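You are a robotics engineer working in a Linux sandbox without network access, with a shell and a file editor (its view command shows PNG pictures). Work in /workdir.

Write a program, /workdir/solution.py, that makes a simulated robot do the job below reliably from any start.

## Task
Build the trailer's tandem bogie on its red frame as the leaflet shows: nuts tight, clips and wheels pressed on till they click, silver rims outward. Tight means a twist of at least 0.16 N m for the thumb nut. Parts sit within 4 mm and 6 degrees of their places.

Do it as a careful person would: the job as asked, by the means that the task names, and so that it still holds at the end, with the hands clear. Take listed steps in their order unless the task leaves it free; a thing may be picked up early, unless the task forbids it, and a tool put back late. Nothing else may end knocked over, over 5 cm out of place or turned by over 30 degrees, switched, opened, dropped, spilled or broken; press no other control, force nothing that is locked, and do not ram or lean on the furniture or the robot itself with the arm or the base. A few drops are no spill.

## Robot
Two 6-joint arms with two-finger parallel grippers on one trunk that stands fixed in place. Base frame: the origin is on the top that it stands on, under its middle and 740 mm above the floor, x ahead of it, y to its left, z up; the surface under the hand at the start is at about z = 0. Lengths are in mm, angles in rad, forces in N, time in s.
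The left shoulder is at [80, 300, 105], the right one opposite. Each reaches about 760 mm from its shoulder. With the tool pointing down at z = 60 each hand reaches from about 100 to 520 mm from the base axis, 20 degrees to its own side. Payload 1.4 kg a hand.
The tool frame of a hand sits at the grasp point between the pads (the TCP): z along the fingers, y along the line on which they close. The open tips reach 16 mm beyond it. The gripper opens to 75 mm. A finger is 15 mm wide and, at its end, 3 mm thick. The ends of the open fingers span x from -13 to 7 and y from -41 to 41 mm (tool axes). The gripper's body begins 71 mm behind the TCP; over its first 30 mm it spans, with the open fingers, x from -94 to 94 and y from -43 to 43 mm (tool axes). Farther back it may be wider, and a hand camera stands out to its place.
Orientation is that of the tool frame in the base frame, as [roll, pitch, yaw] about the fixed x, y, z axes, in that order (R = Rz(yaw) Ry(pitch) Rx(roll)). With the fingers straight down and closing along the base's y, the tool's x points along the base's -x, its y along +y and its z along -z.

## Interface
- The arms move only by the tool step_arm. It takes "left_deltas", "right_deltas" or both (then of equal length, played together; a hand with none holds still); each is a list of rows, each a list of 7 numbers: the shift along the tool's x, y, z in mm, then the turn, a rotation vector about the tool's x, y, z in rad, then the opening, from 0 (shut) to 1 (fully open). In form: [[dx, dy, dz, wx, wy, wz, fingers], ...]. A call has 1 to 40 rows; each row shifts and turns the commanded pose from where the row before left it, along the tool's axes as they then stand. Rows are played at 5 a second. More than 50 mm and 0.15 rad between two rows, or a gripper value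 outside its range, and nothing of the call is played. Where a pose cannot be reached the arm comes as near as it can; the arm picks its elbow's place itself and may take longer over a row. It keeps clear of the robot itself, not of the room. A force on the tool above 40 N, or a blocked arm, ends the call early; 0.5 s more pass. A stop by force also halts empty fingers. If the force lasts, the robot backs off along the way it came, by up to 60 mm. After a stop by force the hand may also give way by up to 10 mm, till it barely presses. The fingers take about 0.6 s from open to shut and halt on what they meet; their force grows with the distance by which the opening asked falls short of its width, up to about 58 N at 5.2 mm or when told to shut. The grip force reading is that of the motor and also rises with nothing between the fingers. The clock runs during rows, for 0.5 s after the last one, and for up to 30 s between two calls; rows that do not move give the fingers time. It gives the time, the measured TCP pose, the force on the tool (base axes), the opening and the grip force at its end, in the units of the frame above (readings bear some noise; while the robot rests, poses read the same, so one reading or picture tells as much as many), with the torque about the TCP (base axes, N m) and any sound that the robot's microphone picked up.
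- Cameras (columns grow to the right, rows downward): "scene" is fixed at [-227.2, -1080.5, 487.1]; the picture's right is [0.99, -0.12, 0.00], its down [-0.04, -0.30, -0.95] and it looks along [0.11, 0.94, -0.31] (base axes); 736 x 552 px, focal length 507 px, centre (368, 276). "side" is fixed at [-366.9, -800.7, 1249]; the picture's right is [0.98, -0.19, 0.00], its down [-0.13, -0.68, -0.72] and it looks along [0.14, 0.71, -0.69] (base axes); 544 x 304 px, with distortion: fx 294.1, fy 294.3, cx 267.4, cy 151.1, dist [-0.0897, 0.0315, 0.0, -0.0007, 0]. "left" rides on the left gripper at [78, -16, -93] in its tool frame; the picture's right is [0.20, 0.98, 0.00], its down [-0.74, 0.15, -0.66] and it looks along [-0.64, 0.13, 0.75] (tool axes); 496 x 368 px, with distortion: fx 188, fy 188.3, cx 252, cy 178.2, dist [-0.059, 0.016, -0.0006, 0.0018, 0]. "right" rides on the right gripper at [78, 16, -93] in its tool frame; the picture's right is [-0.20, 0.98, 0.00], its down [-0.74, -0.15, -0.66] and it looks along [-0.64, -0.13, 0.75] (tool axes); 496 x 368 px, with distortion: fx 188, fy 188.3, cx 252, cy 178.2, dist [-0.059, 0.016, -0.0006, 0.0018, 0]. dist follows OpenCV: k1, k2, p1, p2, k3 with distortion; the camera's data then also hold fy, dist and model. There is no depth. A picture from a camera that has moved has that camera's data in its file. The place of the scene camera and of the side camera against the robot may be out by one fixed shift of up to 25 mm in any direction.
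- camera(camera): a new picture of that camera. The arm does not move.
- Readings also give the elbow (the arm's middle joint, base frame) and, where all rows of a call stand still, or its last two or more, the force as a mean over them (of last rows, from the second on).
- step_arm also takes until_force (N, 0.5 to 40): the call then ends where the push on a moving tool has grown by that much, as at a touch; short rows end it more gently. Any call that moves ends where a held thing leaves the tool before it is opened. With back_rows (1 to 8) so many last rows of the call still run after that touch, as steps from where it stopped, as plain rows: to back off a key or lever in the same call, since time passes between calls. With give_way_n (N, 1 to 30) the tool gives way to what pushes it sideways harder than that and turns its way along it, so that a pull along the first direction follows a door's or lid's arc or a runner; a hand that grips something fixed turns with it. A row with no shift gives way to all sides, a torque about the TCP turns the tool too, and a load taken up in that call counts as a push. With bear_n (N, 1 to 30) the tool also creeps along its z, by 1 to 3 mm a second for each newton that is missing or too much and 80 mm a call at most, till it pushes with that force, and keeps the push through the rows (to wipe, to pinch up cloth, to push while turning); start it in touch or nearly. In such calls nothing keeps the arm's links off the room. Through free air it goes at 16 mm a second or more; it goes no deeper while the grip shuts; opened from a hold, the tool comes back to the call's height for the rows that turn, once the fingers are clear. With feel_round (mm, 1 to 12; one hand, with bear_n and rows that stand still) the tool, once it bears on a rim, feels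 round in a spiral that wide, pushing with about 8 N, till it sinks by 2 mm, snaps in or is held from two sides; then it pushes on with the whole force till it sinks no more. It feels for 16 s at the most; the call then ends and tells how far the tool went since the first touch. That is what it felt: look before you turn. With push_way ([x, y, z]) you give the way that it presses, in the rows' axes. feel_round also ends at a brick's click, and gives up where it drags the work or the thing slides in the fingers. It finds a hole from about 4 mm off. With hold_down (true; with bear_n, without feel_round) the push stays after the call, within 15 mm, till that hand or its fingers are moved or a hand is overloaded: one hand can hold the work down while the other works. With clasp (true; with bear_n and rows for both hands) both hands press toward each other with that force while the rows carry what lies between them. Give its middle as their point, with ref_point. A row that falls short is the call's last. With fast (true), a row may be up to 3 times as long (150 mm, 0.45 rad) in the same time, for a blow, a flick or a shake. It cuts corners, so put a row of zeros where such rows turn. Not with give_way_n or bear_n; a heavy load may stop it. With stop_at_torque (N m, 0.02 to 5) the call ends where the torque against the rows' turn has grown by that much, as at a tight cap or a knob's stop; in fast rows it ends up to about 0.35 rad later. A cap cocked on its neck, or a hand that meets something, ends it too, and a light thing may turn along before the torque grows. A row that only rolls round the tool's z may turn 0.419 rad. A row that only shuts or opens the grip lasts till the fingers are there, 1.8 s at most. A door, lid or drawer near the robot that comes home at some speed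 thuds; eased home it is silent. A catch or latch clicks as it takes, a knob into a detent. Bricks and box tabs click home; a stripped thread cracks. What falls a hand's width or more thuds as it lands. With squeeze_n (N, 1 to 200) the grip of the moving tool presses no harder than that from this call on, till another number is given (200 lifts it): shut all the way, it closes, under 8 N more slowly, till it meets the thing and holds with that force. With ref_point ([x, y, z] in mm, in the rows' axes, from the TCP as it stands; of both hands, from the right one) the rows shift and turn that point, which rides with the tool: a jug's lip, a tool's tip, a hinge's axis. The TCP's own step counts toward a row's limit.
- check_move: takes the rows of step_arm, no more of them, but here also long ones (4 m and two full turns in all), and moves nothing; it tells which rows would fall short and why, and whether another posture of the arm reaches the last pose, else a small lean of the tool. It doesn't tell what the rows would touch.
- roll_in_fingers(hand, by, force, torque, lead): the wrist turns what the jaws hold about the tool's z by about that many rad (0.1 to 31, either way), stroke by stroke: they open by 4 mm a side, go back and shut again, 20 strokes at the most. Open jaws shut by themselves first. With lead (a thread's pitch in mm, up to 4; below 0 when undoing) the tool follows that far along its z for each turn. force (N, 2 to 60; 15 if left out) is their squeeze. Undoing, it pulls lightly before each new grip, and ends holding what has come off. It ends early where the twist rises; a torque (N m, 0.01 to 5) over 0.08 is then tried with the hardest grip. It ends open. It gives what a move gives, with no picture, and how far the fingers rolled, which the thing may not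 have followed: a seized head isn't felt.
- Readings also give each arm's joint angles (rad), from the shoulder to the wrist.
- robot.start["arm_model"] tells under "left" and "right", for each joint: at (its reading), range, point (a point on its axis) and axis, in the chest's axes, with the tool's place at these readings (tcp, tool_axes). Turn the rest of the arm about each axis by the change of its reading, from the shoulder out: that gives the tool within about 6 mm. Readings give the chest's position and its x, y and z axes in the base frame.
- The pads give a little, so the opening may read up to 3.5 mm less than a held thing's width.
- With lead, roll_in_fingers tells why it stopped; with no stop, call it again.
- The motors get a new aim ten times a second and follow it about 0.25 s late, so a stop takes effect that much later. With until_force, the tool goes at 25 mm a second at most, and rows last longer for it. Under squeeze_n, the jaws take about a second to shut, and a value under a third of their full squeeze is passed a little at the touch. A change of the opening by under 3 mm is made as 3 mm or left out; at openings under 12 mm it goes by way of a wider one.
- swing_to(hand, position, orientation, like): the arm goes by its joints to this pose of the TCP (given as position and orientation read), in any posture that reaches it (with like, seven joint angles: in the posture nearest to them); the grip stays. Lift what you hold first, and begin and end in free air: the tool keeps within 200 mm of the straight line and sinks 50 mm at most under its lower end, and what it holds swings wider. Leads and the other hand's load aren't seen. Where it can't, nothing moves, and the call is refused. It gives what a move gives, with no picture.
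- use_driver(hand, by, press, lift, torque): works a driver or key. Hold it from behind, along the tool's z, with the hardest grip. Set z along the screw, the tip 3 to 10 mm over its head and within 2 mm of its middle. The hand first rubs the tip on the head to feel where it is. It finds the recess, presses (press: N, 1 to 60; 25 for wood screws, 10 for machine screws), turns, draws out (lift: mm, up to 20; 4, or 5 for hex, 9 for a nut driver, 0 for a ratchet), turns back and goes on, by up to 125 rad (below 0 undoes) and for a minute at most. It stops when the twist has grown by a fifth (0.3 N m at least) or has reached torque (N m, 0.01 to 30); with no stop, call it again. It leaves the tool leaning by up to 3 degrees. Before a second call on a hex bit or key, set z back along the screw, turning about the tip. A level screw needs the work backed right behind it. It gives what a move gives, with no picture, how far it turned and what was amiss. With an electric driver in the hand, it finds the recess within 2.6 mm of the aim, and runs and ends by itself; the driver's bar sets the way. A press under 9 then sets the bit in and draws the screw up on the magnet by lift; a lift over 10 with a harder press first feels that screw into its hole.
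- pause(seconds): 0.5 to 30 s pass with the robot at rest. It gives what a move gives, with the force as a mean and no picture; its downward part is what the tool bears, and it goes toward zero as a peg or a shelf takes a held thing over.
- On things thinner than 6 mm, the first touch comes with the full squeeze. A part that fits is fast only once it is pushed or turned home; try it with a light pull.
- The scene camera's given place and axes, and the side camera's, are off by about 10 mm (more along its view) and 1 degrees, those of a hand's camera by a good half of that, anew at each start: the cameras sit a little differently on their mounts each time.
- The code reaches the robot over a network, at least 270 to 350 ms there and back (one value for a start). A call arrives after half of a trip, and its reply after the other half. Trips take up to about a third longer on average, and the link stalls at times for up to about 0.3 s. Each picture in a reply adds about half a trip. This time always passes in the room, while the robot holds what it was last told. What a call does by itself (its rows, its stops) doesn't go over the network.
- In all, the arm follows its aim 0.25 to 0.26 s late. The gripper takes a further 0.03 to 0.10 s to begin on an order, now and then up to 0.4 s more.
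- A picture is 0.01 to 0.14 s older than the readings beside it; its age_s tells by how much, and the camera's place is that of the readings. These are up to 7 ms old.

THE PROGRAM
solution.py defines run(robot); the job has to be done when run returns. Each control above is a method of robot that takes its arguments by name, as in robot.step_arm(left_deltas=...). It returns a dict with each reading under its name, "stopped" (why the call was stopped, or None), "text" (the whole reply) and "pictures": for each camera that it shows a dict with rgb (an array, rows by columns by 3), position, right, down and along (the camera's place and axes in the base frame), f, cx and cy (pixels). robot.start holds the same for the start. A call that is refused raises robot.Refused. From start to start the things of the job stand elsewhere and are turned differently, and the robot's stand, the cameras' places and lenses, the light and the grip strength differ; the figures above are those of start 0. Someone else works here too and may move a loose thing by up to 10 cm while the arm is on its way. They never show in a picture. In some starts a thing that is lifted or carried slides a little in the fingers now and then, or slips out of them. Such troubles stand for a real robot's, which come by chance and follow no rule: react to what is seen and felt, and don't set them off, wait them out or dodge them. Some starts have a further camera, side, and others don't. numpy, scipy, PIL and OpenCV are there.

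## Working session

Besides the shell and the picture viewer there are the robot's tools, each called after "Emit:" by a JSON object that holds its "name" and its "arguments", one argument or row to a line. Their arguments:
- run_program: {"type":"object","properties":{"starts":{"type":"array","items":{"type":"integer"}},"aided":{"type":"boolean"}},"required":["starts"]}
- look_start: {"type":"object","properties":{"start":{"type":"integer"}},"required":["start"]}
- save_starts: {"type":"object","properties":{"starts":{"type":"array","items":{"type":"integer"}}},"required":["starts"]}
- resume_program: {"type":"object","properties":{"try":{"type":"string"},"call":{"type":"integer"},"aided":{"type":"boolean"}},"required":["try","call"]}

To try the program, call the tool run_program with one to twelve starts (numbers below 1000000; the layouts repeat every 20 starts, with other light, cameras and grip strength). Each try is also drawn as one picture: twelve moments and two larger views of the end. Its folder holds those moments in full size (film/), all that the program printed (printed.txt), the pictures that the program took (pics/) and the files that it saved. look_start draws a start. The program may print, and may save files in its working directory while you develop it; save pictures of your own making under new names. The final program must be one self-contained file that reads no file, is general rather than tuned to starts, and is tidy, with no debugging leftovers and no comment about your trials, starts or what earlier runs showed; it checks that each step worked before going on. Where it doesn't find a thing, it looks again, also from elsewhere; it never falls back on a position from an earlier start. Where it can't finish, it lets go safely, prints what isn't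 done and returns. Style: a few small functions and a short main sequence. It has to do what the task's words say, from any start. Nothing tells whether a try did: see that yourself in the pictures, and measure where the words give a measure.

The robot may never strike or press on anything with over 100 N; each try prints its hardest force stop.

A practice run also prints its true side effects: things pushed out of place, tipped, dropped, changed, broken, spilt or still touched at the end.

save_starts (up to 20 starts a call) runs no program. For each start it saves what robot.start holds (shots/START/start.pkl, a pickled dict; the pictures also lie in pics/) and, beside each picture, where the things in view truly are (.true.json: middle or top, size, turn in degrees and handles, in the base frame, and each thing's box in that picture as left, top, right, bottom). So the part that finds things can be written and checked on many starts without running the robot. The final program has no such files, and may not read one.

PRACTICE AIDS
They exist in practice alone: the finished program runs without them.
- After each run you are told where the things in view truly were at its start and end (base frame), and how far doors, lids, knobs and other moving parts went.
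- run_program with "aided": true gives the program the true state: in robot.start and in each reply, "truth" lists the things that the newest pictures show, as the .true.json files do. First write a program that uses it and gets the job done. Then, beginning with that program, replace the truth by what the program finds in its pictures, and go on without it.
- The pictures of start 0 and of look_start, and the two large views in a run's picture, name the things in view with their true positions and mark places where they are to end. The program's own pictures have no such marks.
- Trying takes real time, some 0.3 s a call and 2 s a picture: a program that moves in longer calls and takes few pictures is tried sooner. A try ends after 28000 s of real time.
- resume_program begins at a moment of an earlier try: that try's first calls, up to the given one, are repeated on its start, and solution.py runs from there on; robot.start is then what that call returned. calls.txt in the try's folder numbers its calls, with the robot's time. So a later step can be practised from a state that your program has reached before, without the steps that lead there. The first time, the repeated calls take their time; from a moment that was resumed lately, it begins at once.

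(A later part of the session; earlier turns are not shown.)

```bash
cd /workdir && cat src/e_finding.py src/f_heights.py src/g_motion.py
```

```text
# ---------------------------------------------------------------- finding the parts

class Part:
    def __init__(self, kind, pose, quality=1):
        self.kind, self.pose, self.quality = kind, pose, quality
        self.seat = self.bound = None
        self.seen_by, self.silver, self.fast, self.checked = [], 0, False, False


def bottom(shape, T):
    return apply(T, shape.corners)[..., 2].min(-1)


def upright(kind, T):
    """For a round part that doesn't lie flat, the same pose with its y axis as steep as it gets."""
    return T @ turn(Z, np.arctan2(-T[2, 0], T[2, 1])) if kind.round and abs(T[2, 2]) < .9 else T


def levelled(kind, T):
    """The nearest pose in which the part stands square on the table."""
    T = upright(kind, T)
    k = abs(T[2, :3]).argmax()
    axis = np.cross(T[:3, k] * np.sign(T[2, k]), Z)
    T = nudge(T, np.r_[0, 0, 0, unit(axis) * np.arcsin(length(axis))])
    return shift(-bottom(kind.shape, T) * Z) @ T


def views_of(point, views, screens, most):
    """The nearest views that show a point."""
    seeing = [view for view in views if view.clear.ravel()[view.cells(apply(inv(view.pose), [point]))[0]]
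              and not any(shape.hides(place(inv(T) @ view.pose), apply(inv(T), [point]))[0] for shape, T in screens)]
    far = np.array([length(place(view.pose) - point) for view in seeing])
    return [seeing[k] for k in np.argsort(far)[:most] if far[k] < 2 * far.min()]


def fit_pose(kind, T, views, screens, leaning):
    """Fits a loose part's pose from near T, square on its support or free to lean."""
    level = levelled(kind, T)
    T = upright(kind, T) if leaning else shift(place(T) - place(level)) @ level
    doubt = doubts((9, 9, 2), (6, 6, 20) if leaning else (.01, .01, 20))
    T, share, _ = refine([(kind.shape, view) for view in views], T, doubt, level, (4, 3, 2, 2), screens)
    colour = max(likeness(kind.shape, T[None], views)[0] / len(views), 0)
    T = upright(kind, T)
    usual = (.94 if leaning else 1) * (1 if kind.round or T[2, 2] > .7 else .92)
    return Part(kind, T, share ** .6 * colour ** .4 * usual * ramp(bottom(kind.shape, T), -12, -4))


def surest(parts):
    return max(parts, key=lambda part: part.quality)


def best_guess(kind, rests, point, spread, views):
    """The pose near a point, resting in one of the given ways, in which the paints fit best; and how well."""
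    count = 150 if kind.shape.radius < 20 else 600
    poses = np.array([levelled(kind, rest) for rest in rests])[RNG.integers(len(rests), size=count)]
    x, y = (point[:2] + RNG.uniform(-spread, spread, (count, 2))).T
    poses = lying(x, y, RNG.uniform(0, 2 * np.pi, count), RNG.choice([0, 0, 8], count)) @ poses
    T = poses[likeness(kind.shape, poses, views[:4]).argmax()]
    step = np.clip(spread / 3, 2, 8)
    T = climb(kind.shape, T, views, doubts((step, step, 3), (0, 0, 10)), 7, 64)
    return T, likeness(kind.shape, T[None], views)[0] / len(views)


def examine(kind, point, views, screens, spread, guesses=()):
    """The best fit of a part that lies in any pose near a point."""
    guesses = [*guesses, *(best_guess(kind, [rest], point, spread, views)[0] for rest in kind.rests)]
    found = [fit_pose(kind, T, views, screens, False) for T in guesses]
    for part in found[:]:
        T = climb(kind.shape, part.pose, views, doubts(2 + kind.shape.radius / 25, (16, 16, 5)), 9, 96)
        found.append(fit_pose(kind, T, views, screens, True))
    return surest(found)


SEARCHED = np.stack(np.meshgrid(np.arange(50., 700, 4), np.arange(-560., 640, 4), [0], indexing="ij"), -1)[:, :, 0]


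def hot_spots(kind, views, most):
    """Where on the table the views agree on a patch of the part's paint."""
    points = (SEARCHED + (place(levelled(kind, kind.rests[0])) + 3 * Z)).astype(np.float32)
    total, weight = 0, 1e-6
    for view in views:
        seen = apply(inv(view.pose).astype(np.float32), points)
        cells = view.cells(seen)
        w = view.clear.ravel()[cells] / (seen ** 2).sum(-1)
        total, weight = total + w * (view.maps[kind.paint].ravel()[cells] + 100.) / 200, weight + w
    blur = np.ptp(kind.shape.corners, axis=0).min() / 12 + .5
    evidence = cv2.GaussianBlur(total / weight, (0, 0), blur) - cv2.GaussianBlur(total / weight, (0, 0), 4 * blur)
    reach = int(kind.shape.radius / 8) * 2 + 3
    peaks = (evidence == cv2.dilate(evidence, np.ones((reach, reach)))) & (evidence > .04)
    return points[peaks][np.argsort(-evidence[peaks])][:most].astype(float)


def find_parts(kind, views, others, most):
    """The parts of a kind that the views show, the surest first; others are the (shape, pose) of known things."""
    screens = [(shape, T) for shape, T in others if shape.radius > 40]
    rough = []
    for point in hot_spots(kind, views, 30):
        seeing = views_of(point, views, screens, 6)
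        for _ in range(2 if len(seeing) > 1 else 0):
            rough.append(Part(kind, *best_guess(kind, kind.rests, point, kind.shape.radius * .55, seeing)))
    found = []
    for part in distinct(rough, others, .2)[:most + 4]:
        seeing = views_of(place(part.pose), views, screens, 8)
        found += [examine(kind, place(part.pose), seeing, screens, kind.shape.radius / 5)] if seeing else []
    return distinct([part for part in found if bottom(kind.shape, part.pose) < 30], others, .35)[:most]


def distinct(parts, others, least):
    """Those parts of some quality that lie neither in a known thing nor in a surer part."""
    kept = []
    for part in sorted(parts, key=lambda part: -part.quality):
        shape, taken = part.kind.shape, others + [(other.kind.shape, other.pose) for other in kept]
        if part.quality > least and not any(overlap(shape, part.pose, *other) for other in taken):
            kept.append(part)
    return kept


def overlap(shape, T, other, pose):
    """Whether a good part of one body lies within another."""
    if length(place(T) - place(pose)) < min(shape.radius, other.radius) / 2:
        return True
    return (other.depth(apply(inv(pose) @ T, shape.skin(400)[0])) > -1.5).mean() > .2


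HUB, TYRE = lathe((9, 13), (13, 13), (17, 13), sides=16), lathe((27, 13), (31, 13))


def shine(T, views, screens):
    """How much more than a plain one the hub on a wheel's +z side stands out from its tyre; 0 where unseen."""
    total, weight = 0, .02
    for view in views:
        eye, tones = place(inv(T) @ view.pose), []
        for points in apply(T, HUB), apply(T, TYRE):
            cells = view.cells(apply(inv(view.pose), points))
            seen = view.clear.ravel()[cells] & (points[:, 2] > min(T[2, 3] - 24, 24))
            for shape, pose in screens:
                seen &= ~shape.hides(place(inv(pose) @ view.pose), apply(inv(pose), points), -3)
            tones.append(np.log(view.rgb.reshape(-1, 3)[cells[seen]].mean(1) + 6))
        if min(map(len, tones)) > 24:
            w = ramp(unit(eye)[2], .25, .7) * (150 / length(eye)) ** 2
            total, weight = total + w * (np.median(tones[0]) - np.median(tones[1]) - .45), weight + w
    return total / weight


def turn_silver_up(part, views, screens):
    """Turns a wheel's pose so that its z points out of the silver rim, by these views and, less so, by earlier ones."""
    front, back = shine(part.pose, views, screens), shine(part.pose @ FLIP, views, screens)
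    log("shine", round(front, 2), round(back, 2), round(part.silver, 2), show(part.pose))  #D
    evidence = part.silver / 2 + front - back
    part.pose, part.silver = part.pose if evidence >= 0 else part.pose @ FLIP, abs(evidence)
# ---------------------------------------------------------------- what stands in the way

MAP_CORNER, MAP_SIZE = np.array([-200, -720]), (1000, 1440)
LEVELS = np.array([0, 6, 12, 20, 28, 40, 55, 75, 100, 130, 170, 255], np.uint8)
BOARD = 10
CLEARANCE = 14


def carve(views):
    """A map of heights by the millimetre: the lowest level through which the views see wood, or a board's."""
    ground = np.dstack([np.moveaxis(np.mgrid[2:MAP_SIZE[0]:4, 2:MAP_SIZE[1]:4], 0, -1) + MAP_CORNER,
                        np.zeros(np.array(MAP_SIZE) // 4)]).astype(np.float32)
    votes, voters = np.zeros((2,) + LEVELS.shape + ground.shape[:2])
    votes[-1], tan = 2, 0
    for view in views:
        wood = cv2.erode(view.tan, np.ones((3, 3))).ravel()
        for k in np.flatnonzero(LEVELS < place(view.pose)[2] - 40):
            seen = apply((inv(view.pose) @ shift(LEVELS[k] * Z)).astype(np.float32), ground)
            cells = view.cells(seen)
            near = view.clear.ravel()[cells] & (seen[..., 2] > 20) & ((seen ** 2).sum(-1) < 520 ** 2)
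            voters[k] += near
            votes[k] += near & (wood[cells] > 0)
            tan = tan + wood[cells] * near * float(k == 1)
    tan = (tan / votes[1].clip(1)).astype(np.uint8)
    boards = (cv2.medianBlur(tan, 3) > cv2.medianBlur(np.maximum(tan, 85), 51) + 18.) * np.uint8(BOARD)
    boards = cv2.morphologyEx(boards, cv2.MORPH_OPEN, np.ones((7, 7)))
    heights = np.maximum(LEVELS[(votes >= np.maximum(2, .4 * voters)).argmax(0)], boards)
    return cv2.resize(cv2.medianBlur(heights, 3), MAP_SIZE[::-1], interpolation=cv2.INTER_NEAREST)


def open_up(heights):
    """What shows no wood left of the table is the floor; at the back it is the leaflet, which leans away."""
    bare = (heights[100 - MAP_CORNER[0]:600 - MAP_CORNER[0]] == 0).mean(0) > .5
    heights[:, np.flatnonzero(bare).max(initial=1100) - 12:] = 0
    back = heights[470 - MAP_CORNER[0]:, -340 - MAP_CORNER[1]:340 - MAP_CORNER[1]]
    tall = cv2.morphologyEx((back > 90).astype(np.uint8), cv2.MORPH_CLOSE, np.ones((5, 61)))
    depth = np.maximum.accumulate(cv2.morphologyEx(tall, cv2.MORPH_OPEN, np.ones((5, 61)))).cumsum(0)
    back[depth > 0] = (8 + 2.1 * depth[depth > 0]).clip(0, 255)


def stamp(things):
    """The map of the heights of (shape, pose) pairs."""
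    heights = np.zeros(MAP_SIZE, np.uint8)
    solids = [apply(T, hull.points) for shape, T in things for hull in shape.hulls]
    for corners in sorted(solids, key=lambda corners: corners[:, 2].max()):
        rim = cv2.convexHull(((corners[:, :2] - MAP_CORNER)[:, ::-1] * 16).astype(np.int32))
        cv2.fillConvexPoly(heights, rim, round(np.clip(corners[:, 2].max(), 1, 255)), shift=4)
    return heights


def widened(heights, by):
    return cv2.dilate(heights, np.ones((2 * by + 1,) * 2))


def above(heights, points):
    """How far each point lies above a map."""
    i, j = np.moveaxis((points[..., :2] + (.5 - MAP_CORNER).astype(points.dtype)).astype(np.int32), -1, 0)
    return points[..., 2] - heights[i.clip(0, MAP_SIZE[0] - 1), j.clip(0, MAP_SIZE[1] - 1)]


class Room:
    """The heights of the known things, and of everything with a small and with a wide margin."""

    def __init__(self, terrain, things):
        self.known = stamp(things)
        self.near = widened(np.maximum(terrain, self.known), 2)
        self.wide = widened(self.near, 10)

    def crowding(self, tools, opening):
        """By how much the fingers must stay above these tool poses, and what the closeness of things costs."""
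        tools = tools.astype(np.float32)
        fingers = apply(tools, np.concatenate([finger_points(opening), finger_points(opening + CLEARANCE)], -2))
        lift = (1 - above(self.known, fingers)).max(-1).clip(0)
        close = (-above(self.near, fingers).min(-1) - lift).clip(0)
        body = apply(tools, BODY_POINTS)
        tight = (12 - above(self.wide, body).min(-1) - lift).clip(0)
        return lift, np.where(above(self.known, body).min(-1) + lift > 3, close / 2.5 + tight / 4, np.inf)
# ---------------------------------------------------------------- moving

class Trouble(Exception):
    """A step didn't work."""


STIFFNESS = np.array([80, 80, 80, 10, 10, 10]) * 1000
PLAY = np.array([.25, .72, .6, .5, .47, .36]) * DEG
PARKED = np.array([[60, -300, 0], [40, -230, 360]])
RISES = np.array([0, 2, 6, 12, 20, 30, 45, 60, 80, 100, 125])


def subdivided(path):
    """The joint angles along a path, near enough to one another for a row each."""
    out = [path[:1]]
    for a, b in zip(path, path[1:]):
        poses = forward(np.linspace(a, b, 9))
        steps = 8 * untwist(inv(poses[:-1]) @ poses[1:])
        rows = max(length(steps[:, :3]).max() / 35, length(steps[:, 3:]).max() / .14, abs(b - a).max() / .14)
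        out.append(np.linspace(a, b, int(rows) + 2)[1:])
    return np.concatenate(out)


class Arm(Mechanism):
    """One arm of the robot. Friction leaves each joint behind its aim, so the aim leads by the joint's play."""

    def __init__(self, robot, side):
        super().__init__(side)
        self.robot, self.fingers, self.sounds = robot, WIDEST, []
        self.part = self.held = self.grasp = None
        self.note(robot.start)
        self.aim = self.read

    @property
    def pose(self):
        return self.tool(self.q)

    def note(self, reply):
        self.read, self.q = self.read_joints(reply)
        self.opening, self.force, self.torque = (reply[f"{self.side}_{key}"] for key in ("opening", "force", "wrist_torque"))
        self.sounds.append(str(reply.get("heard", "")))

    def command(self, aims, **options):
        """Takes the motors' aim through these joint angles."""
        aims = np.clip(aims, LOWER + .015, UPPER - .015)
        poses = forward(subdivided(np.array([self.aim, *aims])))
        rows = np.c_[untwist(inv(poses[:-1]) @ poses[1:]), np.full(len(poses) - 1, self.fingers / WIDEST)]
        for k in range(0, len(rows), 40):
            reply = self.robot.step_arm(**{self.side + "_deltas": rows[k:k + 40].tolist()}, **options)
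            self.note(reply)
            if reply["stopped"] or "out of reach" in reply["text"] or "now the measured" in reply["text"]:
                self.aim = self.read
                raise Trouble(reply["stopped"] or "the arm fell short")
        self.aim = aims[-1]

    def follow(self, path, **options):
        """Takes the joints through these angles."""
        lead, aims = self.aim - self.read, []
        for before, q in zip([self.q, *path], path):
            way = np.sign(q - before)
            sag = lead - lead.clip(-1.3 * PLAY, 1.3 * PLAY)
            moving = sag + way * np.maximum(way * (lead - sag), .75 * PLAY)
            lead = np.where(abs(q - before) > .07 * DEG, moving, sag + .7 * (lead - sag))
            aims.append(q + self.read - self.q + lead)
        self.command(aims, **options)

    def relax(self):
        """Stops pressing."""
        self.command(np.linspace(self.aim, self.read, 4)[1:])

    def grip(self, opening, squeeze=200):
        self.fingers = min(opening, WIDEST)
        self.command([self.aim], squeeze_n=squeeze)

    def look(self):
        reply = self.robot.camera(camera=self.side)
        self.sounds.append(str(reply.get("heard", "")))
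        keep_picture(self, reply)  #D
        return View(self, reply["pictures"][self.side], self.q, self.opening)

    def solved(self, T):
        q = self.joints(T)
        if (leeway(q) < 0).any():
            raise Trouble("a pose is out of reach")
        return q

    def settle(self, T, within=.8, tries=6):
        """Corrects till the pads are where a tool pose puts them."""
        for _ in range(tries):
            miss = difference(self.pose @ shift(PAD), T @ shift(PAD))
            if length(miss[:3]) < within and length(miss[3:]) < within * DEG:
                break
            self.follow([self.solved(T)])
        log("settle", _, miss[:3], miss[3:] / DEG, level=2)  #D

    def creep(self, T, way, step):
        """Goes straight along a direction to a tool pose, by small steps till it stalls; returns what is left."""
        left = [np.inf] * 3 + [(place(T) - place(self.pose)) @ way]
        while left[-1] > .7 and left[-1] < left[-4] - 1:
            self.follow([self.solved(shift(-way * max(left[-1] - step, 0)) @ T)])
            left.append((place(T) - place(self.pose)) @ way)
            log("creep", round(left[-1], 1), difference(self.pose, T)[:3] + way * left[-1], self.force, level=3)  #D
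        return left[-1]

    def press(self, T, force):
        """Holds the hand's pose, and pushes on the pads with a force."""
        q = self.solved(T)
        rates = place((self.tool(q + np.eye(6) * 1e-4) - self.tool(q)) @ shift(PAD)) * 1e4
        self.command([q + self.read - self.q + rates @ force / STIFFNESS])

    def folding(self, q):
        """The cost of the hand's coming near its own arm, the parked one or the camera's pole."""
        poses = [self.base @ T for T in chain(q + self.errors[:6])]
        balls = apply(poses[-1], [place(self.mount), -90 * Z, 0 * Z])
        shoulder, elbow = place(poses[1])[..., None, :], place(poses[2])[..., None, :]
        gaps = np.min([to_segment(balls, shoulder, elbow), to_segment(balls, shoulder * [1, 1, 0], shoulder),
                       to_segment(balls, 0 * Z, 400 * Z), to_segment(balls, *PARKED * [1, self.sign, 1]) - 25], 0)
        return ([85, 125, 100] - gaps).max(-1).clip(0) / 4

    def strain(self, tools, rise=30):
        """What it costs to take these tool poses and to rise from them; infinite out of reach."""
        q = self.joints(tools)
        margin = np.minimum(leeway(q), leeway(self.joints(shift(rise * Z) @ tools)))
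        cost = 4 * ramp(margin, 18 * DEG, 3 * DEG) ** 2 + 6 * (1 + tools[..., 2, 2]) + self.folding(q)
        return np.where(margin > 3 * DEG, cost, np.inf)

    def extent(self):
        """Points on the hand and on what it holds, in the tool frame."""
        load = [apply(self.held, self.part.kind.shape.skin(150)[0])] if self.part else []
        return np.concatenate([finger_points(max(self.opening, self.fingers))[::2], BODY_POINTS, *load]).astype(np.float32)

    def riser(self, room, T):
        """The joint angles straight up from a tool pose, till the hand is clear or the arm reaches no higher."""
        needed = 20 - above(room.wide, apply(T, self.extent())).min()
        q = self.joints(shift(RISES[:np.searchsorted(RISES, needed) + 1, None] * Z) @ T)
        return q[np.cumprod(leeway(q) > 2 * DEG) > 0]

    def route(self, room, end):
        """A way by the joints, bent upward as far as the room asks."""
        bends = -abs(RNG.standard_normal((48, 2, 6))) * [0, 1, 1, 1, 0, 0] * np.linspace(0, .5, 48)[:, None, None]
        corners = np.linspace(self.q, end, 7)[[0, 1, 5, 6]] + np.pad(bends, ((0, 0), (1, 1), (0, 0)))
        corners[:, 1:3] = corners[:, 1:3].clip(LOWER + .06, UPPER - .06)
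        q = np.concatenate([np.linspace(corners[:, k], corners[:, k + 1], n, axis=1) for k, n in enumerate((9, 26, 9))], 1)
        lack = (20 - above(room.wide, apply(self.tool(q).astype(np.float32), self.extent())).min(-1)).clip(0)
        cost = (lack + 4 * self.folding(q)).mean(1) + abs(np.diff(corners, axis=1)).sum((1, 2)) / 2
        log("route", cost.argmin(), lack[cost.argmin()].max().round(), level=2 if lack[cost.argmin()].max() < 15 else 1)  #D
        return corners[cost.argmin(), 1:]

    def rise(self, room):
        path = self.riser(room, self.pose)[1:]
        if len(path):
            self.follow(path)

    def travel(self, room, T, opening=None):
        """Goes straight up, over everything, and straight down to a tool pose."""
        self.solved(T)
        self.rise(room)
        self.fingers = self.fingers if opening is None else min(opening, WIDEST)
        down = np.r_[[self.joints(T)], self.riser(room, T)[1:]][::-1]
        self.follow([*self.route(room, down[0]), *down[1:]])
```

```bash
cd /workdir && cat src/h_bench.py src/i_planning.py
```

```text
# ---------------------------------------------------------------- what is known of the table

SURVEY = np.array([[20, -20, 110, 80, -5, -10], [45, 25, 65, 75, 0, -80], [45, -15, 115, 80, 30, -110],
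                   [-20, -30, 120, 65, 0, -80], [-35, -5, 95, 80, 0, -85], [-25, 5, 90, 75, -10, 65],
                   [-40, -15, 85, 80, -45, 90], [-45, 5, 105, 80, -55, 100], [-15, 15, 90, 70, -45, 90],
                   [25, 0, 110, 55, -35, 100], [35, 20, 75, 75, -10, 100]]) * DEG
PARK = np.array([-70, -20, 112, 80, 0, 0]) * DEG


def mirrored(arm, q):
    """The right arm's joint angles as they are for this arm."""
    return q * [-arm.sign, 1, 1, 1, -arm.sign, -arm.sign]


def survey(arm):
    """Pictures of the arm's half of the table, the first three with open fingers."""
    views = []
    for k, q in enumerate(SURVEY):
        arm.fingers = WIDEST * (1 if k < 3 else .5 if k < 4 else 0)
        arm.follow([mirrored(arm, q)])
        views.append(arm.look())
    arm.follow(mirrored(arm, np.array([SURVEY[0], PARK])))
    return views


class Bench:
    """The arms, the frame, the parts and the heights of everything else."""

    def __init__(self, robot):
        self.arms = Arm(robot, "left"), Arm(robot, "right")
        self.arms[1].follow(mirrored(self.arms[1], np.array([SURVEY[0], PARK])))
        views = survey(self.arms[0]) + survey(self.arms[1])
        self.frame = calibrate(self.arms, views)
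        self.parts, self.shunned, self.mistaken = [], [], []
        self.busy = self.last_seen = None
        for pair in find_parts(PAIR, views, self.things(), 2):
            self.parts += [Part(WHEEL, pair.pose @ shift(z * Z)) for z in CRADLED]
            log("pair", show(pair.pose), round(pair.quality, 2))  #D
        for kind in (WHEEL, AXLE, SPRING, CLIP, NUT, WASHER):
            self.search(kind, views)
        self.terrain = carve(views)
        for shape, T in self.things():
            self.forget(shape, T)
        open_up(self.terrain)

    def forget(self, shape, T):
        """Takes a known thing and its shadow out of the terrain; a wheel leaves its cradle."""
        margin, left = (20, 22) if shape is WHEEL.shape else (14 if shape is FRAME else 7, 0)
        gone = (widened(stamp([(shape, T)]), margin) > 0) & (self.terrain != BOARD)
        self.terrain[gone] = np.minimum(self.terrain[gone], left)

    def things(self, *but):
        carried = [arm.part for arm in self.arms] + list(but)
        return [(FRAME, self.frame)] + [(part.kind.shape, part.pose) for part in self.parts if part not in carried]

    def room(self, *but):
        return Room(self.terrain, self.things(*but))

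    def near(self, point, but=None):
        """The known things that may hide something near a point."""
        return [(shape, T) for shape, T in self.things(but) if length(place(T) - point) < shape.radius + 90]

    def loose(self, kind):
        return [part for part in self.parts if part.kind is kind and part.seat is None]

    def free_seats(self, kind):
        return [k for k in range(len(kind.seats)) if not any(p.kind is kind and p.seat == k for p in self.parts)]

    def missing(self, kind):
        return len(kind.seats) - sum(part.kind is kind for part in self.parts)

    def search(self, kind, views):
        """Adds as many of the missing parts of a kind as the views show."""
        if self.missing(kind):
            self.parts += find_parts(kind, views, self.things() + self.mistaken, self.missing(kind))
        for part in self.loose(kind):
            if kind is WHEEL:
                turn_silver_up(part, views, self.near(place(part.pose), part))
            log("found", kind.name, show(part.pose), round(part.quality, 2))  #D

    def use(self, arm):
        """Parks the other arm."""
        if self.busy not in (None, arm):
            room = self.room()
            self.busy.rise(room)
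            self.busy.follow(self.busy.route(room, mirrored(self.busy, PARK)))
        self.busy = arm

    def move_frame(self, T):
        self.frame = T
        for part in self.parts:
            if part.seat is not None:
                part.pose = T @ part.kind.seats[part.seat]
# ---------------------------------------------------------------- choosing grips

DOWN = turn(Y, np.pi)
RELAY, HOPELESS = 12, 60
Grip = namedtuple("Grip", "width mounts slant")
TOPPLES = {-2: 3, -1: .7, 0: 0, 1: .7, 2: 3}


def hand_costs(bench, arm, room, tools, widths, play):
    """What it costs to grip or let go at a row of tool poses, and the poses, raised where the fingers need it."""
    cost, tools = arm.strain(tools), tools.copy()
    for other, T in bench.shunned:
        alike = (length(place(tools) - place(T)) < 25) & ((tools[:, :3, :3] * T[:3, :3]).sum((1, 2)) > 2.93)
        cost += 8 * (alike & (other is arm))
    k = np.isfinite(cost)
    lift, crowding = room.crowding(tools[k], np.broadcast_to(widths, cost.shape)[k])
    cost[k] += np.where(lift <= play, crowding + lift / 3, np.inf)
    tools[k, 2, 3] += lift
    return cost, tools


def grip_costs(bench, arm, room, kind, poses, grips, widths, usable, play):
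    """For each pose of a part and each grip: the cost and the tool pose of the best way that its symmetry allows."""
    tools = poses[:, None, None, None] @ kind.symmetries[:, None, None] @ grips
    cost = np.full(tools.shape[:-2], np.inf)
    k = usable & (tools[..., 2, 2] < -.35) & (abs(tools[..., 2, 1]) < .72)
    cost[k], tools[k] = hand_costs(bench, arm, room, tools[k], np.broadcast_to(widths[:, None], k.shape)[k], play)
    cost += 25 * tools[..., 2, 1] ** 2
    best = cost.argmin(1)[:, None]
    return np.take_along_axis(cost, best, 1)[:, 0], np.take_along_axis(tools, best[..., None, None], 1)[:, 0]


def seat_costs(bench, arm, room, kind, seats, grips, widths, usable):
    """The same for mounting a part, which has to come to its seat from the right side."""
    poses = bench.frame @ kind.seats[seats]
    cost, tools = grip_costs(bench, arm, room, kind, poses, grips, widths, usable, kind.play[1] - 2)
    for k, pose in enumerate(poses):
        away = shift(entry(kind, pose))
        cost[k] += arm.strain(away @ tools[k], 10) * (1 if kind is CLIP else .5)
        cost[k] += (2 - above(room.near, apply(away @ pose, kind.shape.skin(400)[0])).min()).clip(0) * 2
    return cost, tools


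def entry(kind, seat):
    """From a seat to where a part begins its way onto it."""
    return kind.entry * (seat[:3, 2] if kind is WHEEL else Z)


def free_spots(taken, radius):
    """Bare places on the table, well apart, the roomiest and most central first."""
    gaps = cv2.distanceTransform((taken == 0).astype(np.uint8), cv2.DIST_L2, 5)
    points = box(np.arange(130, 480, 10), np.arange(-360, 361, 10), [0])
    gap = gaps[tuple((points[:, :2] - MAP_CORNER).astype(int).T)]
    order = np.argsort(length(points - 270 * X) / 2 - gap.clip(0, radius + 30) * 3)
    spots = []
    for point in points[order][gap[order] > 25]:
        if len(spots) < 10 and all(length(point - other) > 65 for other in spots):
            spots.append(point)
    return spots


class Plan:
    """What each grip on a part of some kind still costs on its way to each free seat, if need be by way of the table."""

    def __init__(self, bench, kind):
        self.bench, self.kind, self.seats = bench, kind, bench.free_seats(kind)
        self.stops = np.zeros((0, 4, 4))
        room, mounting = bench.room(*bench.loose(kind)), kind.usable & (np.arange(len(kind.grips)) < 2)[:, None]
        self.onward = np.stack([seat_costs(bench, arm, room, kind, self.seats, kind.grips, kind.widths, mounting)[0]
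                                for arm in bench.arms], 1)

    def pick_costs(self, arm, room, poses):
        kind = self.kind
        return grip_costs(self.bench, arm, room, kind, poses, kind.grips, kind.widths, kind.usable, kind.play[0])

    def add_stops(self):
        """Allows for setting the part down, and gripping it anew."""
        kind, room, stops, risks = self.kind, self.bench.room(), [], []
        seats = self.bench.frame @ kind.seats[self.seats]
        taken = np.maximum(room.wide, widened(stamp([(kind.shape, shift(entry(kind, T)) @ T) for T in seats]), 25))
        for spot, (k, rest) in itertools.product(free_spots(taken, kind.shape.radius), enumerate(kind.rests)):
            flat = kind.round and abs(rest[2, 2]) > .9
            poses = lying(*spot[:2], np.arange(0, 360, 360 if flat else 20) * DEG) @ levelled(kind, rest)
            poses = poses[(above(taken, apply(poses, kind.shape.skin(400)[0]) * [1, 1, 0]) == 0).all(1)]
            stops.append(poses)
            risks += [RELAY + (0 if k == 0 else 20 if kind.round else 4)] * len(poses)
        if risks:
            picks = np.stack([np.concatenate([self.pick_costs(arm, room, poses)[0] for poses in stops if len(poses)])
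                              for arm in self.bench.arms], 1)
            drops = np.min([np.roll(picks, k, -1) + cost for k, cost in self.topples().items()], 0)
            for _ in range(3):
                self.values = (picks + self.onward[:, None]).min((2, 3, 4)) + risks
                self.onward = np.minimum(self.onward, (drops + self.values[..., None, None, None]).min(1))
            self.stops = np.concatenate(stops)

    def topples(self):
        """By how many steps of approach a part may be let go aslant, and at what cost."""
        return {0: 0} if self.kind in (WHEEL, AXLE) else TOPPLES


def choose_pick(bench, kind):
    """The part, arm, tool pose and grip of the best next pick."""
    plan, parts = Plan(bench, kind), bench.loose(kind)
    picks = [[plan.pick_costs(arm, bench.room(part), part.pose[None]) for arm in bench.arms] for part in parts]
    costs = np.array([[cost[0] + (arm is not bench.busy) * .3 for (cost, _), arm in zip(row, bench.arms)] for row in picks])
    for widen in (plan.add_stops, None):
        totals = (costs[:, None] + plan.onward).clip(0, HOPELESS)
        best = totals.min((2, 3, 4))
        p, s = min(zip(*linear_sum_assignment(best)), key=lambda pair: best[pair])
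        if best[p, s] < RELAY + 5 or not widen:
            break
        widen()
    log("choose", kind.name, best.round(1).tolist(), "stops", len(plan.stops))  #D
    parts[p].bound = plan.seats[s]
    if best[p, s] == HOPELESS:
        return parts[p], *choose_slanted_pick(bench, parts[p])
    a, g, k = np.unravel_index(totals[p, s].argmin(), totals.shape[2:])
    return parts[p], bench.arms[a], picks[p][a][1][0, g, k], Grip(kind.widths[g], g < 2, 0)


def choose_slanted_pick(bench, part):
    """For a part that offers no proper grip, one aslant that will do to lay it down elsewhere."""
    kind, room, options = part.kind, bench.room(part), []
    for arm, slant in itertools.product(bench.arms, np.array([-45, -30, -15, 15, 30, 45]) * DEG):
        grips = kind.grips @ shift(PAD) @ turn(X, slant) @ shift(-PAD)
        cost, tools = grip_costs(bench, arm, room, kind, part.pose[None], grips, kind.widths + 5, kind.usable, 5)
        k = np.unravel_index(cost.argmin(), cost.shape)
        options.append((cost[k] + 5 * abs(slant) + k[1] // 2 * 2, arm, tools[k], Grip(kind.widths[k[1]] + 5, False, slant)))
    cost, *best = min(options, key=lambda option: option[0])
    log("slanted", round(cost, 1), best[2])  #D
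    if cost > 60:
        raise Trouble(f"no grip on the {kind.name}")
    return best


def choose_drop(bench, arm):
    """Where the held part goes: its seat and the tool pose there, or None and a tool pose over the table."""
    part, grip, width = arm.part, inv(arm.held), np.array([arm.grasp.width])
    kind, room = part.kind, bench.room()
    direct, tool = seat_costs(bench, arm, room, kind, [part.bound], grip[None, None], width, arm.grasp.mounts)
    if direct.item() < RELAY + 5:
        return part.bound, tool[0, 0, 0]
    plan = Plan(bench, kind)
    plan.add_stops()
    if len(plan.stops):
        steps, extra = np.array(list(plan.topples().items())).T
        grips = grip @ shift(PAD) @ turn(Y, steps * 2 * np.pi / APPROACHES) @ shift(-PAD)
        cost, tools = grip_costs(bench, arm, room, kind, plan.stops, grips[None], width, True, 8)
        cost = cost[:, 0] + extra + plan.values[plan.seats.index(part.bound), :, None].clip(0, HOPELESS)
        n, k = np.unravel_index(cost.argmin(), cost.shape)
        log("drop", round(direct.item(), 1), round(cost[n, k], 1), show(plan.stops[n]), steps[k])  #D
        if cost[n, k] < direct.item():
            return None, tools[n, 0, k]
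    if np.isinf(direct.item()):
        raise Trouble(f"no place for the {kind.name}")
    return part.bound, tool[0, 0, 0]


def viewpoint(bench, arm, point, radius, wanted, earlier):
    """A tool pose from which the camera sees a point well: from about a wanted side, and not as before."""
    room = bench.room()
    yaw, tilt, gap = box(np.arange(0, 360, 15) * DEG, np.arange(-30, 46, 15) * DEG, (0, 25, 60)).T
    tools = shift(point) @ turn(Z, yaw) @ DOWN @ turn(Y, tilt) @ shift(-np.outer(gap + 45 + .6 * radius, Z) - 10 * X)
    cost, tools = hand_costs(bench, arm, room, shift(-12 * Z) @ tools, WIDEST - CLEARANCE, 0)
    tools = shift(12 * Z) @ tools
    sights = unit(place(tools @ arm.mount) - point)
    rays = point + sights[:, None] * np.arange(radius + 10, 150, 5)[:, None]
    cost = cost + gap / 25 - 8 * sights @ wanted + 5 * (above(room.known, rays) < 0).any(1)
    for view in earlier:
        cost += 8 * ramp(sights @ unit(place(view.pose) - point), .7, 1)
    if np.isinf(cost.min()):
        raise Trouble("no view of it")
    return tools[cost.argmin()]


def choose_stroke(bench, nut):
    """The arm and the tool poses for the longest easy clockwise stroke on a nut."""
    room, options = bench.room(nut), []
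    for arm, tilt in itertools.product(bench.arms, np.arange(-40, 41, 10) * DEG):
        tools = shift(place(nut.pose)) @ turn(Z, -np.arange(96) * STROKE_STEP) @ DOWN @ turn(Y, tilt) @ shift(-PAD)
        cost, _ = hand_costs(bench, arm, room, tools, NUT.widths[0], 0)
        good = (cost[1:] < 6.5) & (cost[:-1] < 6.5) & (abs(np.diff(arm.joints(tools), axis=0)).max(1) < .5)
        for first in range(48):
            steps = min(np.argmin(np.r_[good[first:], False]), 28)
            merit = np.log(steps + 1e-3) * 3 - cost[first:first + steps + 1].mean() - 4 * abs(tilt) - .3 * (arm is not bench.busy)
            options.append((merit, steps, arm, tools[first:first + steps + 1]))
    _, steps, arm, tools = max(options, key=lambda option: option[0])
    log("stroke", arm.side, steps, round(_, 1), show(tools[0]))  #D
    if steps < 3:
        raise Trouble("no room to turn the nut")
    return arm, tools


STROKE_STEP = 7.5 * DEG


def choose_pinch(bench, wheel):
    """The arm and tool pose that have one finger outside a wheel and the other behind the spring, beside the axle."""
    flip, tilt, aside = box((0, np.pi), np.arange(-50, 51, 5) * DEG, (13.2, 15, 17)).T
    middle = bench.frame @ WHEEL.seats[wheel.seat] @ shift(-15.5 * Z) @ turn(X, np.pi / 2) @ turn(Z, flip)
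    tools = middle @ turn(Y, tilt) @ shift(-np.outer(aside, X) - 9 * Z)
    room = bench.room()
    costs = np.array([hand_costs(bench, arm, room, tools, WIDEST - CLEARANCE, 0)[0] + aside / 2 + 3 * abs(tilt)
                      + (arm is not bench.busy) for arm in bench.arms])
    a, k = np.unravel_index(costs.argmin(), costs.shape)
    log("pinch", bench.arms[a].side, round(costs.min(), 1), round(tilt[k] / DEG), aside[k], show(tools[k]))  #D
    if np.isinf(costs.min()):
        raise Trouble("no room to press the wheel on")
    return bench.arms[a], tools[k]
```

```bash
cd /workdir && cat src/j_steps.py; cat dev/debug.py dev/ed.py dev/build.py
```

```text
# ---------------------------------------------------------------- looking, picking, mounting

def look_round(bench, arm, point, radius, sides):
    """Pictures of a place from about these sides."""
    bench.use(arm)
    views = []
    for side in sides:
        tool = viewpoint(bench, arm, point, radius, unit(Z + side), views)
        with shunning(bench, arm, tool):
            arm.travel(bench.room(), tool, None if arm.part else WIDEST)
        views.append(arm.look())
    return views


@contextmanager
def shunning(bench, arm, tool):
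    """Keeps the arm away, from now on, from a pose at which a step goes wrong."""
    try:
        yield
    except Trouble:
        bench.shunned.append((arm, tool))
        raise


def nearest_arm(bench, point):
    return min(bench.arms, key=lambda arm: length(place(arm.base) - point))


def lose(bench, part):
    """Gives up what was known of a part's place."""
    bench.parts.remove(part)
    bench.last_seen = place(part.pose) * [1, 1, 0]
    for arm in bench.arms:
        arm.part = None if arm.part is part else arm.part
    raise Trouble(f"the {part.kind.name} isn't where it was")


def search(bench, kind):
    """Looks for a missing part: round where it was last seen, or else over the whole table."""
    point, bench.last_seen = bench.last_seen, None
    if point is not None:
        views = look_round(bench, nearest_arm(bench, point), point, 140, (.5 * Y, -.5 * Y, -.5 * X, .5 * X))
    else:
        views = []
        for arm in bench.arms:
            bench.use(arm)
            for q in mirrored(arm, SURVEY + RNG.uniform(-4, 4, SURVEY.shape) * [1, 0, 0, 0, 0, 1] * DEG):
                arm.travel(bench.room(), arm.tool(q), 0)
                views.append(arm.look())
    bench.search(kind, views)


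def inspect(bench, arm, part):
    """Takes a part's pose from close by."""
    kind, point = part.kind, place(part.pose)
    side = unit(part.pose[:3, :3] @ kind.across * [1, 1, 0] + .01 * Y) * (1.3 if kind is WHEEL else .8)
    views, screens = look_round(bench, arm, point, kind.shape.radius, (side, -side)), bench.near(point, part)
    found = examine(kind, point, views, screens, 6 + kind.shape.radius / 8, [part.pose])
    log("inspect", kind.name, arm.side, show(found.pose), round(found.quality, 2), place(found.pose) - point)  #D
    if not distinct([found], bench.things(part), .42):
        bench.mistaken.append((WASHER.shape, part.pose))
        lose(bench, part)
    part.pose = found.pose @ FLIP if kind is WHEEL and found.pose[:3, 2] @ part.pose[:3, 2] < 0 else found.pose
    if kind is WHEEL:
        turn_silver_up(part, views, screens)
    part.seen_by.append(arm)


def presence(shape, T, view, screens, doubt):
    """Fits a pose in one picture; returns it with how well edges and paints agree."""
    T, share, _ = refine([(shape, view)], T, doubt, reaches=(4, 3, 2, 2), screens=screens)
    return T, share ** .6 * max(likeness(shape, T[None], [view])[0], 0) ** .4


def pick(bench, arm, part, tool, grasp):
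    """Grips a loose part."""
    kind, grip = part.kind, inv(part.pose) @ tool
    hover = shift(max(apply(part.pose, kind.shape.corners)[:, 2].max() + 28 - tool[2, 3], 25) * Z) @ tool
    arm.travel(bench.room(), hover, grasp.width + CLEARANCE)
    arm.settle(hover, 2)
    doubt = doubts((1.5, 1.5, .6), (.5, .5, .1 if kind.round and abs(part.pose[2, 2]) > .9 else 2))
    T, quality = presence(kind.shape, part.pose, arm.look(), bench.near(place(part.pose), part), doubt)
    log("hover", kind.name, round(quality, 2), difference(T, part.pose)[:3], difference(T, part.pose)[3:] / DEG, show(tool))  #D
    if quality < .3:
        raise Trouble(f"the {kind.name} has moved")
    part.pose, tool = T, T @ grip
    left = arm.creep(tool, -Z, 7)
    if left > kind.play[0]:
        raise Trouble("the fingers met something")
    arm.settle(shift(max(left, 0) * Z) @ tool, 1.2, 3)
    planned = inv(grip @ shift(PAD) @ turn(X, -grasp.slant) @ shift(-PAD))
    held = nudge(planned, difference(inv(arm.pose) @ T, inv(grip)) * [1, 0, 1, 0, 1, 0])
    arm.grip(0)
    log("gripped", round(left, 1), arm.opening, difference(held, planned)[:3])  #D
    if not grasp.width - (9 if grasp.slant else 4) < arm.opening < grasp.width + 1.5:
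        arm.grip(grasp.width + CLEARANCE)
        raise Trouble(f"the grip on the {kind.name} is wrong")
    arm.part, arm.held, arm.grasp = part, held, grasp


def fetch(bench, kind):
    """Picks up the next part of a kind; returns the arm that holds it."""
    if not bench.loose(kind):
        search(bench, kind)
    while bench.loose(kind):
        part, arm, tool, grasp = choose_pick(bench, kind)
        if arm in part.seen_by:
            bench.use(arm)
            part.seen_by = []
            with shunning(bench, arm, tool):
                pick(bench, arm, part, tool, grasp)
            return arm
        inspect(bench, arm, part)
    raise Trouble(f"no {kind.name} is to be seen")


def locate_frame(bench, arm, view):
    """The frame's pose as this picture has it."""
    load = [(arm.part.kind.shape, arm.pose @ arm.held)] if arm.part else []
    screens = load + bench.near(place(bench.frame))[1:]
    level = lying(*bench.frame[:2, 3], np.arctan2(bench.frame[1, 0], bench.frame[0, 0]))
    T, share, _ = refine([(FRAME, view)], bench.frame, doubts((3, 3, 1.2), (.3, .3, 1.5)), level, (7, 5, 3, 2, 2), screens)
    log("frame", round(share, 2), difference(T, bench.frame)[:3], difference(T, bench.frame)[3:] / DEG)  #D
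    if share < .35:
        views = look_round(bench, arm, place(bench.frame), 200, (.4 * Y, -.4 * Y, -.5 * X))
        T = find_frame(views)
        T = T if T[:3, 0] @ bench.frame[:3, 0] > 0 else T @ turn(Z, np.pi)
        T, share, _ = refine([(FRAME, view) for view in views], T, doubts((9, 9, 1), (.1, .1, 4)))
        bench.move_frame(T)
        raise Trouble("the frame has moved")
    bench.move_frame(T)
    return T


def measure_load(arm, view):
    """Takes from a picture how the part sits in the fingers."""
    shape, own = arm.part.kind.shape, copy(view)
    own.pose = arm.mount
    guesses = arm.held, climb(shape, arm.held, [own], doubts((3, .2, 2), (.1, 7, .1)))
    fits = [refine([(shape, own)], T, doubts((1.5, .3, 1), (.5, 3, .5)), arm.held, (4, 3, 2, 2)) for T in guesses]
    T, share, _ = fits[int(fits[1][1] > fits[0][1] + .05)]
    log("load", round(fits[0][1], 2), round(fits[1][1], 2), difference(T, arm.held)[:3], difference(T, arm.held)[3:] / DEG, arm.opening)  #D
    arm.held = T


def check_load(bench, arm):
    """Notices when the part has left the fingers."""
    if arm.part and arm.opening < 4:
        arm.part.pose = arm.pose @ arm.held
        lose(bench, arm.part)


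def let_go(bench, arm):
    part, arm.part = arm.part, None
    arm.relax()
    part.pose = arm.pose @ arm.held
    arm.grip(arm.grasp.width + CLEARANCE)
    return part


def set_down(bench, arm, tool):
    """Lays the held part on the table, to be gripped anew."""
    kind, hover = arm.part.kind, shift(25 * Z) @ tool
    arm.travel(bench.room(), hover)
    check_load(bench, arm)
    measure_load(arm, arm.look())
    arm.settle(hover, 2)
    lowest = min(bottom(kind.shape, tool @ arm.held), apply(tool, finger_points(arm.grasp.width + CLEARANCE))[:, 2].min())
    arm.creep(shift(-(lowest + 1) * Z) @ tool, -Z, 4)
    part = let_go(bench, arm)
    arm.rise(bench.room())
    part.pose = levelled(kind, part.pose)


def lead_in(bench, arm, seat, tool):
    """Brings the held part on to its seat, as far as it goes without force; returns the tool pose for its seat."""
    kind, goal = arm.part.kind, inv(bench.frame) @ tool @ arm.held
    raised = length(place(goal) - place(kind.seats[seat]))
    away = entry(kind, bench.frame @ goal) * (1 - raised / kind.entry)
    arm.travel(bench.room(), shift(away) @ tool)
    for attempt in range(6):
        for _ in range(3):
            check_load(bench, arm)
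            arm.settle(shift(away) @ tool, 1.5)
            view = arm.look()
            measure_load(arm, view)
            tool, before = locate_frame(bench, arm, view) @ goal @ inv(arm.held), tool
            if length(place(tool) - place(before)) < 4:
                break
        aside = np.cross(unit(away), RNG.standard_normal(3))
        aimed = shift(unit(aside) * min(attempt, 3) * .5) @ tool
        arm.settle(shift(away) @ aimed)
        left = arm.creep(aimed, -unit(away), 3) + raised
        log("led in", kind.name, seat, attempt, round(left, 1), difference(arm.pose, aimed)[:3], arm.force, show(tool))  #D
        if left < kind.play[1]:
            return aimed
        arm.relax()
        arm.creep(shift(away) @ tool, unit(away), 8)
    arm.grasp = arm.grasp._replace(mounts=False)
    raise Trouble(f"the {kind.name} doesn't go on")


def press_clip(arm, tool):
    """Presses the held clip down, harder and harder, till it snaps."""
    for force in (8, 14, 19, 23, 27, 30, 33, 36, 39, 41, 41):
        left = arm.pose[2, 3] - tool[2, 3]
        log("press", force, round(left, 1), difference(arm.pose, tool)[:2], difference(arm.pose, tool)[3:] / DEG, arm.force, level=2)  #D
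        if "snap" in arm.sounds or left < -4 - force / 4:
            break
        arm.press(shift(left * Z) @ tool, -force * Z)
    log("pressed", force, round(left, 1), difference(arm.pose, tool)[:2], arm.force)  #D
    arm.relax()
    if "snap" not in arm.sounds:
        raise Trouble("the clip doesn't snap")


def deliver(bench, arm):
    """Takes the held part to its seat, or to a stop on the way."""
    seat, tool = choose_drop(bench, arm)
    with shunning(bench, arm, tool):
        if seat is None:
            return set_down(bench, arm, tool)
        arm.sounds = []
        tool = lead_in(bench, arm, seat, tool)
        if arm.part.kind is CLIP:
            press_clip(arm, tool)
    part = let_go(bench, arm)
    part.seat, part.fast = seat, "snap" in arm.sounds
    bench.move_frame(bench.frame)


def meets_twist(arm, path, torque):
    """Turns the hand along a path; returns whether a twist of that much stopped it."""
    try:
        arm.follow(path, stop_at_torque=torque)
    except Trouble as trouble:
        if "torque" not in str(trouble):
            raise
        return True
    return False


def screw(bench, nut):
    """Turns a nut down its stud, stroke by stroke, and at last slowly with a hard grip till it is tight."""
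    arm, tools = choose_stroke(bench, nut)
    tools, down = inv(bench.frame) @ shift(2 * Z) @ tools, False
    bench.use(arm)
    for stroke in range(8 * 48 // len(tools) + 2):
        if stroke % 4 == 0:
            arm.travel(bench.room(), shift(20 * Z) @ bench.frame @ tools[0], NUT.widths[0] + CLEARANCE)
            locate_frame(bench, arm, arm.look())
            arm.creep(bench.frame @ tools[0], -Z, 7)
        path = arm.solved(bench.frame @ tools)
        arm.settle(bench.frame @ tools[0], 1.2, 3)
        arm.grip(0, 200 if down else 20)
        if arm.opening < 18:
            lose(bench, nut)
        slowly = np.linspace(path[:-1], path[1:], 4, axis=1)[:6, 1:].reshape(-1, 6)
        opening, start = arm.opening, arm.pose  #D
        stopped = meets_twist(arm, slowly, .3) if down else meets_twist(arm, path[1:], .15)
        log("stroke", down, stopped, round(length(untwist(inv(start) @ arm.pose)[3:]) / DEG), opening, arm.opening, arm.torque, arm.force, difference(arm.pose @ shift(PAD), start @ shift(PAD))[:3])  #D
        arm.relax()
        arm.grip(NUT.widths[0] + CLEARANCE)
        if down and stopped:
            return
        down = stopped
        arm.follow(path[length(path - arm.q).argmin()::-1])
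    raise Trouble("the nut doesn't get tight")


def pinch(bench, wheel):
    """Presses a wheel home between the fingers, against the spring."""
    arm, tool = choose_pinch(bench, wheel)
    grip = inv(bench.frame) @ tool
    bench.use(arm)
    with shunning(bench, arm, tool):
        arm.travel(bench.room(), shift(28 * Z) @ tool, WIDEST)
        arm.settle(shift(28 * Z) @ tool, 2)
        tool = locate_frame(bench, arm, arm.look()) @ grip
        arm.settle(shift(28 * Z) @ tool)
        if arm.creep(tool, -Z, 4) > 4:
            raise Trouble("the fingers met something")
        arm.sounds = []
        for squeeze in (25, 35, 45, 200):
            if "snap" not in arm.sounds:
                arm.grip(0, squeeze)
                arm.grip(0, squeeze)
                log("pinched", squeeze, arm.opening, arm.sounds)  #D
        arm.grip(WIDEST)
        if "snap" not in arm.sounds:
            raise Trouble("the wheel doesn't snap")


def check_seated(bench, part):
    """Looks whether a part sits on its seat, in doubt from two more sides; if not, it counts as loose again."""
    arm, point = bench.busy, place(part.pose)
    arm.rise(bench.room())
    for side in (None, .7 * bench.frame[:3, 0], -.7 * bench.frame[:3, 0]):
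        view = arm.look() if side is None else look_round(bench, arm, point, part.kind.shape.radius, [side])[0]
        locate_frame(bench, arm, view)
        T, quality = presence(part.kind.shape, part.pose, view, bench.near(point, part), doubts(1.5, 1.5))
        log("SEATED", part.kind.name, part.seat, round(quality, 2), difference(T, part.pose)[:3], difference(T, part.pose)[3:] / DEG)  #D
        if quality > .36 and length(difference(T, part.pose) / doubts((5, 5, 3.5), 6)) < 1:
            return
    if not part.fast:
        part.seat = None
        raise Trouble(f"the {part.kind.name} isn't on its seat")


def advance(bench, kind):
    """Takes the next step with the parts of a kind."""
    for part in bench.parts:
        if part.kind is kind and part.seat is not None and not part.checked:
            if kind in (NUT, WHEEL) and not part.fast:
                (screw if kind is NUT else pinch)(bench, part)
                part.fast = True
            check_seated(bench, part)
            part.checked = True
            return
    deliver(bench, next((arm for arm in bench.arms if arm.part), None) or fetch(bench, kind))


def recover(bench):
    """Brings the arm clear after a step that went wrong."""
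    arm = bench.busy
    with suppress(Trouble):
        if arm:
            arm.relax()
            check_load(bench, arm)
    with suppress(Trouble):
        if arm:
            arm.rise(bench.room())


def fit_all(bench, kind):
    """Mounts all parts of a kind; returns whether that worked."""
    for _ in range(12 + 10 * len(kind.seats)):
        if sum(part.kind is kind and part.checked for part in bench.parts) == len(kind.seats):
            return True
        checkpoint(bench, kind)  #D
        try:
            advance(bench, kind)
        except Trouble as trouble:
            log("TROUBLE", trouble)  #D
            recover(bench)
            troubled()  #D
    return False


def run(robot):
    bench = Bench(robot)
    for k, kind in enumerate(KINDS):
        if not fit_all(bench, kind):
            print("Not done:", ", ".join(kind.name + "s" for kind in KINDS[k:]))
            break
    else:
        print("The bogie is built.")
    for _ in range(3):
        with suppress(Trouble):
            bench.use(None)


import resource, os, pickle, time, json, traceback
np.set_printoptions(precision=1, suppress=True, linewidth=200)
LEVEL = 1
CALLS = [0]
LOGFILE = [None]
PICS = [0]
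CONFIG = json.load(open("/workdir/dev/config.json"))


def log(*a, level=1):
    a = [np.round(x, 2).tolist() if isinstance(x, (list, float)) and x and not isinstance(x, list) else x for x in a]
    if LOGFILE[0] is not None:
        print(f"[{CALLS[0]}]" + "." * (level - 1), *a, file=LOGFILE[0], flush=True)
    elif level <= LEVEL:
        print(*a)


def show(T):
    return f"({T[0, 3]:.1f},{T[1, 3]:.1f},{T[2, 3]:.1f} yaw {np.degrees(np.arctan2(T[1, 0], T[0, 0])):.0f} z {T[:3, 2].round(2).tolist()})"


def keep_picture(arm, reply):
    pic = dict(reply["pictures"][arm.side]); pic["rgb"] = cv2.imencode(".png", np.ascontiguousarray(pic["rgb"]))[1]
    b = BENCH[0]
    state = None if b is None else (b.frame, [(p.kind.name, p.pose, p.seat) for p in b.parts if p is not arm.part])
    pickle.dump(dict(call=CALLS[0], side=arm.side, pic=pic, q=arm.q, opening=arm.opening, errors=arm.errors, mount=arm.mount, wood=arm.wood[-30:],
                     held=(arm.part.kind.name, arm.held) if arm.part else None, state=state, truth=reply.get("truth")), open(f"v{CALLS[0]}.pkl", "wb"))


class Counting:
    def __init__(self, robot):
        self.robot, self.start, self.Refused = robot, robot.start, robot.Refused

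    def __getattr__(self, name):
        def call(**kw):
            CALLS[0] += 1
            r = getattr(self.robot, name)(**kw)
            ex = [l for l in r["text"].split("\n") if l.strip() and not l.startswith(("left_", "right_", "t:", "chest", "head pan", "stops so far")) and "joints allow" not in l]
            if ex and name != "camera" or r.get("heard"): log("TEXT", " | ".join(ex)[:220])
            CLOCK[0] = r.get("t", CLOCK[0])
            return r
        return call


BENCH = [None]
CLOCK = [0]
TROUBLES = [0]


def troubled():
    TROUBLES[0] += 1
    if TROUBLES[0] > CONFIG.get("troubles", 1e9): raise KeyboardInterrupt


class Saver(pickle.Pickler):
    def persistent_id(self, o):
        if isinstance(o, Counting): return "robot"
        if isinstance(o, Kind): return "K" + o.name
        if isinstance(o, Shape): return "S" + next(k.name for k in KINDS if k.shape is o)
        if isinstance(o, type) and o in (Bench, Arm, Part, Grip): return "C" + o.__name__
        if isinstance(o, Grip): return ("G", float(o.width), bool(o.mounts), float(o.slant))


def load_state(f, robot):
    class Loader(pickle.Unpickler):
        def persistent_load(self, i):
            if i == "robot": return robot
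            if i[0] == "G": return Grip(*i[1:])
            if i[0] == "C": return globals()[i[1:]]
            k = next(k for k in KINDS if k.name == i[1:])
            return k if i[0] == "K" else k.shape
    return Loader(open(f, "rb")).load()


def checkpoint(bench, kind):
    BENCH[0] = bench
    log("checkpoint", kind.name, f"cpu {time.process_time():.0f} t {CLOCK[0]:.0f} at {time.strftime('%H:%M')} rss {resource.getrusage(0).ru_maxrss // 1024}")
    Saver(open(f"s{CALLS[0]}.pkl", "wb")).dump(bench)
    if CONFIG.get("until") == kind.name or CALLS[0] - CONFIG.get("call", 0) > CONFIG.get("calls", 1e9): raise KeyboardInterrupt


plain_run = run if "run" in globals() else None


def run(robot):
    global Bench
    LOGFILE[0] = open("log.txt", "w")
    robot = Counting(robot)
    try:
        if CONFIG.get("try"):
            CALLS[0] = CONFIG["call"]
            bench = load_state(f"/workdir/runs/{CONFIG['try']}/s{CONFIG['call']}.pkl", robot)
            Bench.__new__ = lambda cls, robot: bench
            Bench.__init__ = lambda self, robot: None
        plain_run(robot)
    except KeyboardInterrupt:
        pass
    except Exception:
        log(traceback.format_exc()); print(traceback.format_exc()[-600:])
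    print("cpu", round(time.process_time()), "calls", CALLS[0], "troubles", TROUBLES[0])
import re,glob
def path(f): return glob.glob(f'/workdir/src/{f[0]}_*.py')[0]
def sub(f,a,b):
    f=path(f); s=open(f).read(); assert s.count(a)==1,(f,s.count(a),a); open(f,'w').write(s.replace(a,b))
def func(f,name,new):
    f=path(f); s=open(f).read(); m=re.search(rf'^( *)def {name}\(',s,re.M); assert m,name
    e=re.search(rf'\n\n(?: {{0,{len(m[1])}}}\S|\n)|\n*\Z',s[m.end():])
    open(f,'w').write(s[:m.start()]+new.rstrip('\n')+s[m.end()+e.start():])
import glob,sys,re
parts=[open(f).read().strip('\n') for f in sorted(glob.glob('/workdir/src/*.py'))]
txt='\n\n\n'.join(parts)+'\n'
clean=''.join(l for l in txt.splitlines(True) if not l.rstrip().endswith('#D'))
dbg=open('/workdir/dev/debug.py').read()
open('/workdir/dev/sol.py','w').write(txt+dbg)
if 'final' in sys.argv: open('/workdir/solution.py','w').write(clean)
if 'dev' in sys.argv: open('/workdir/solution.py','w').write(txt+dbg)
```

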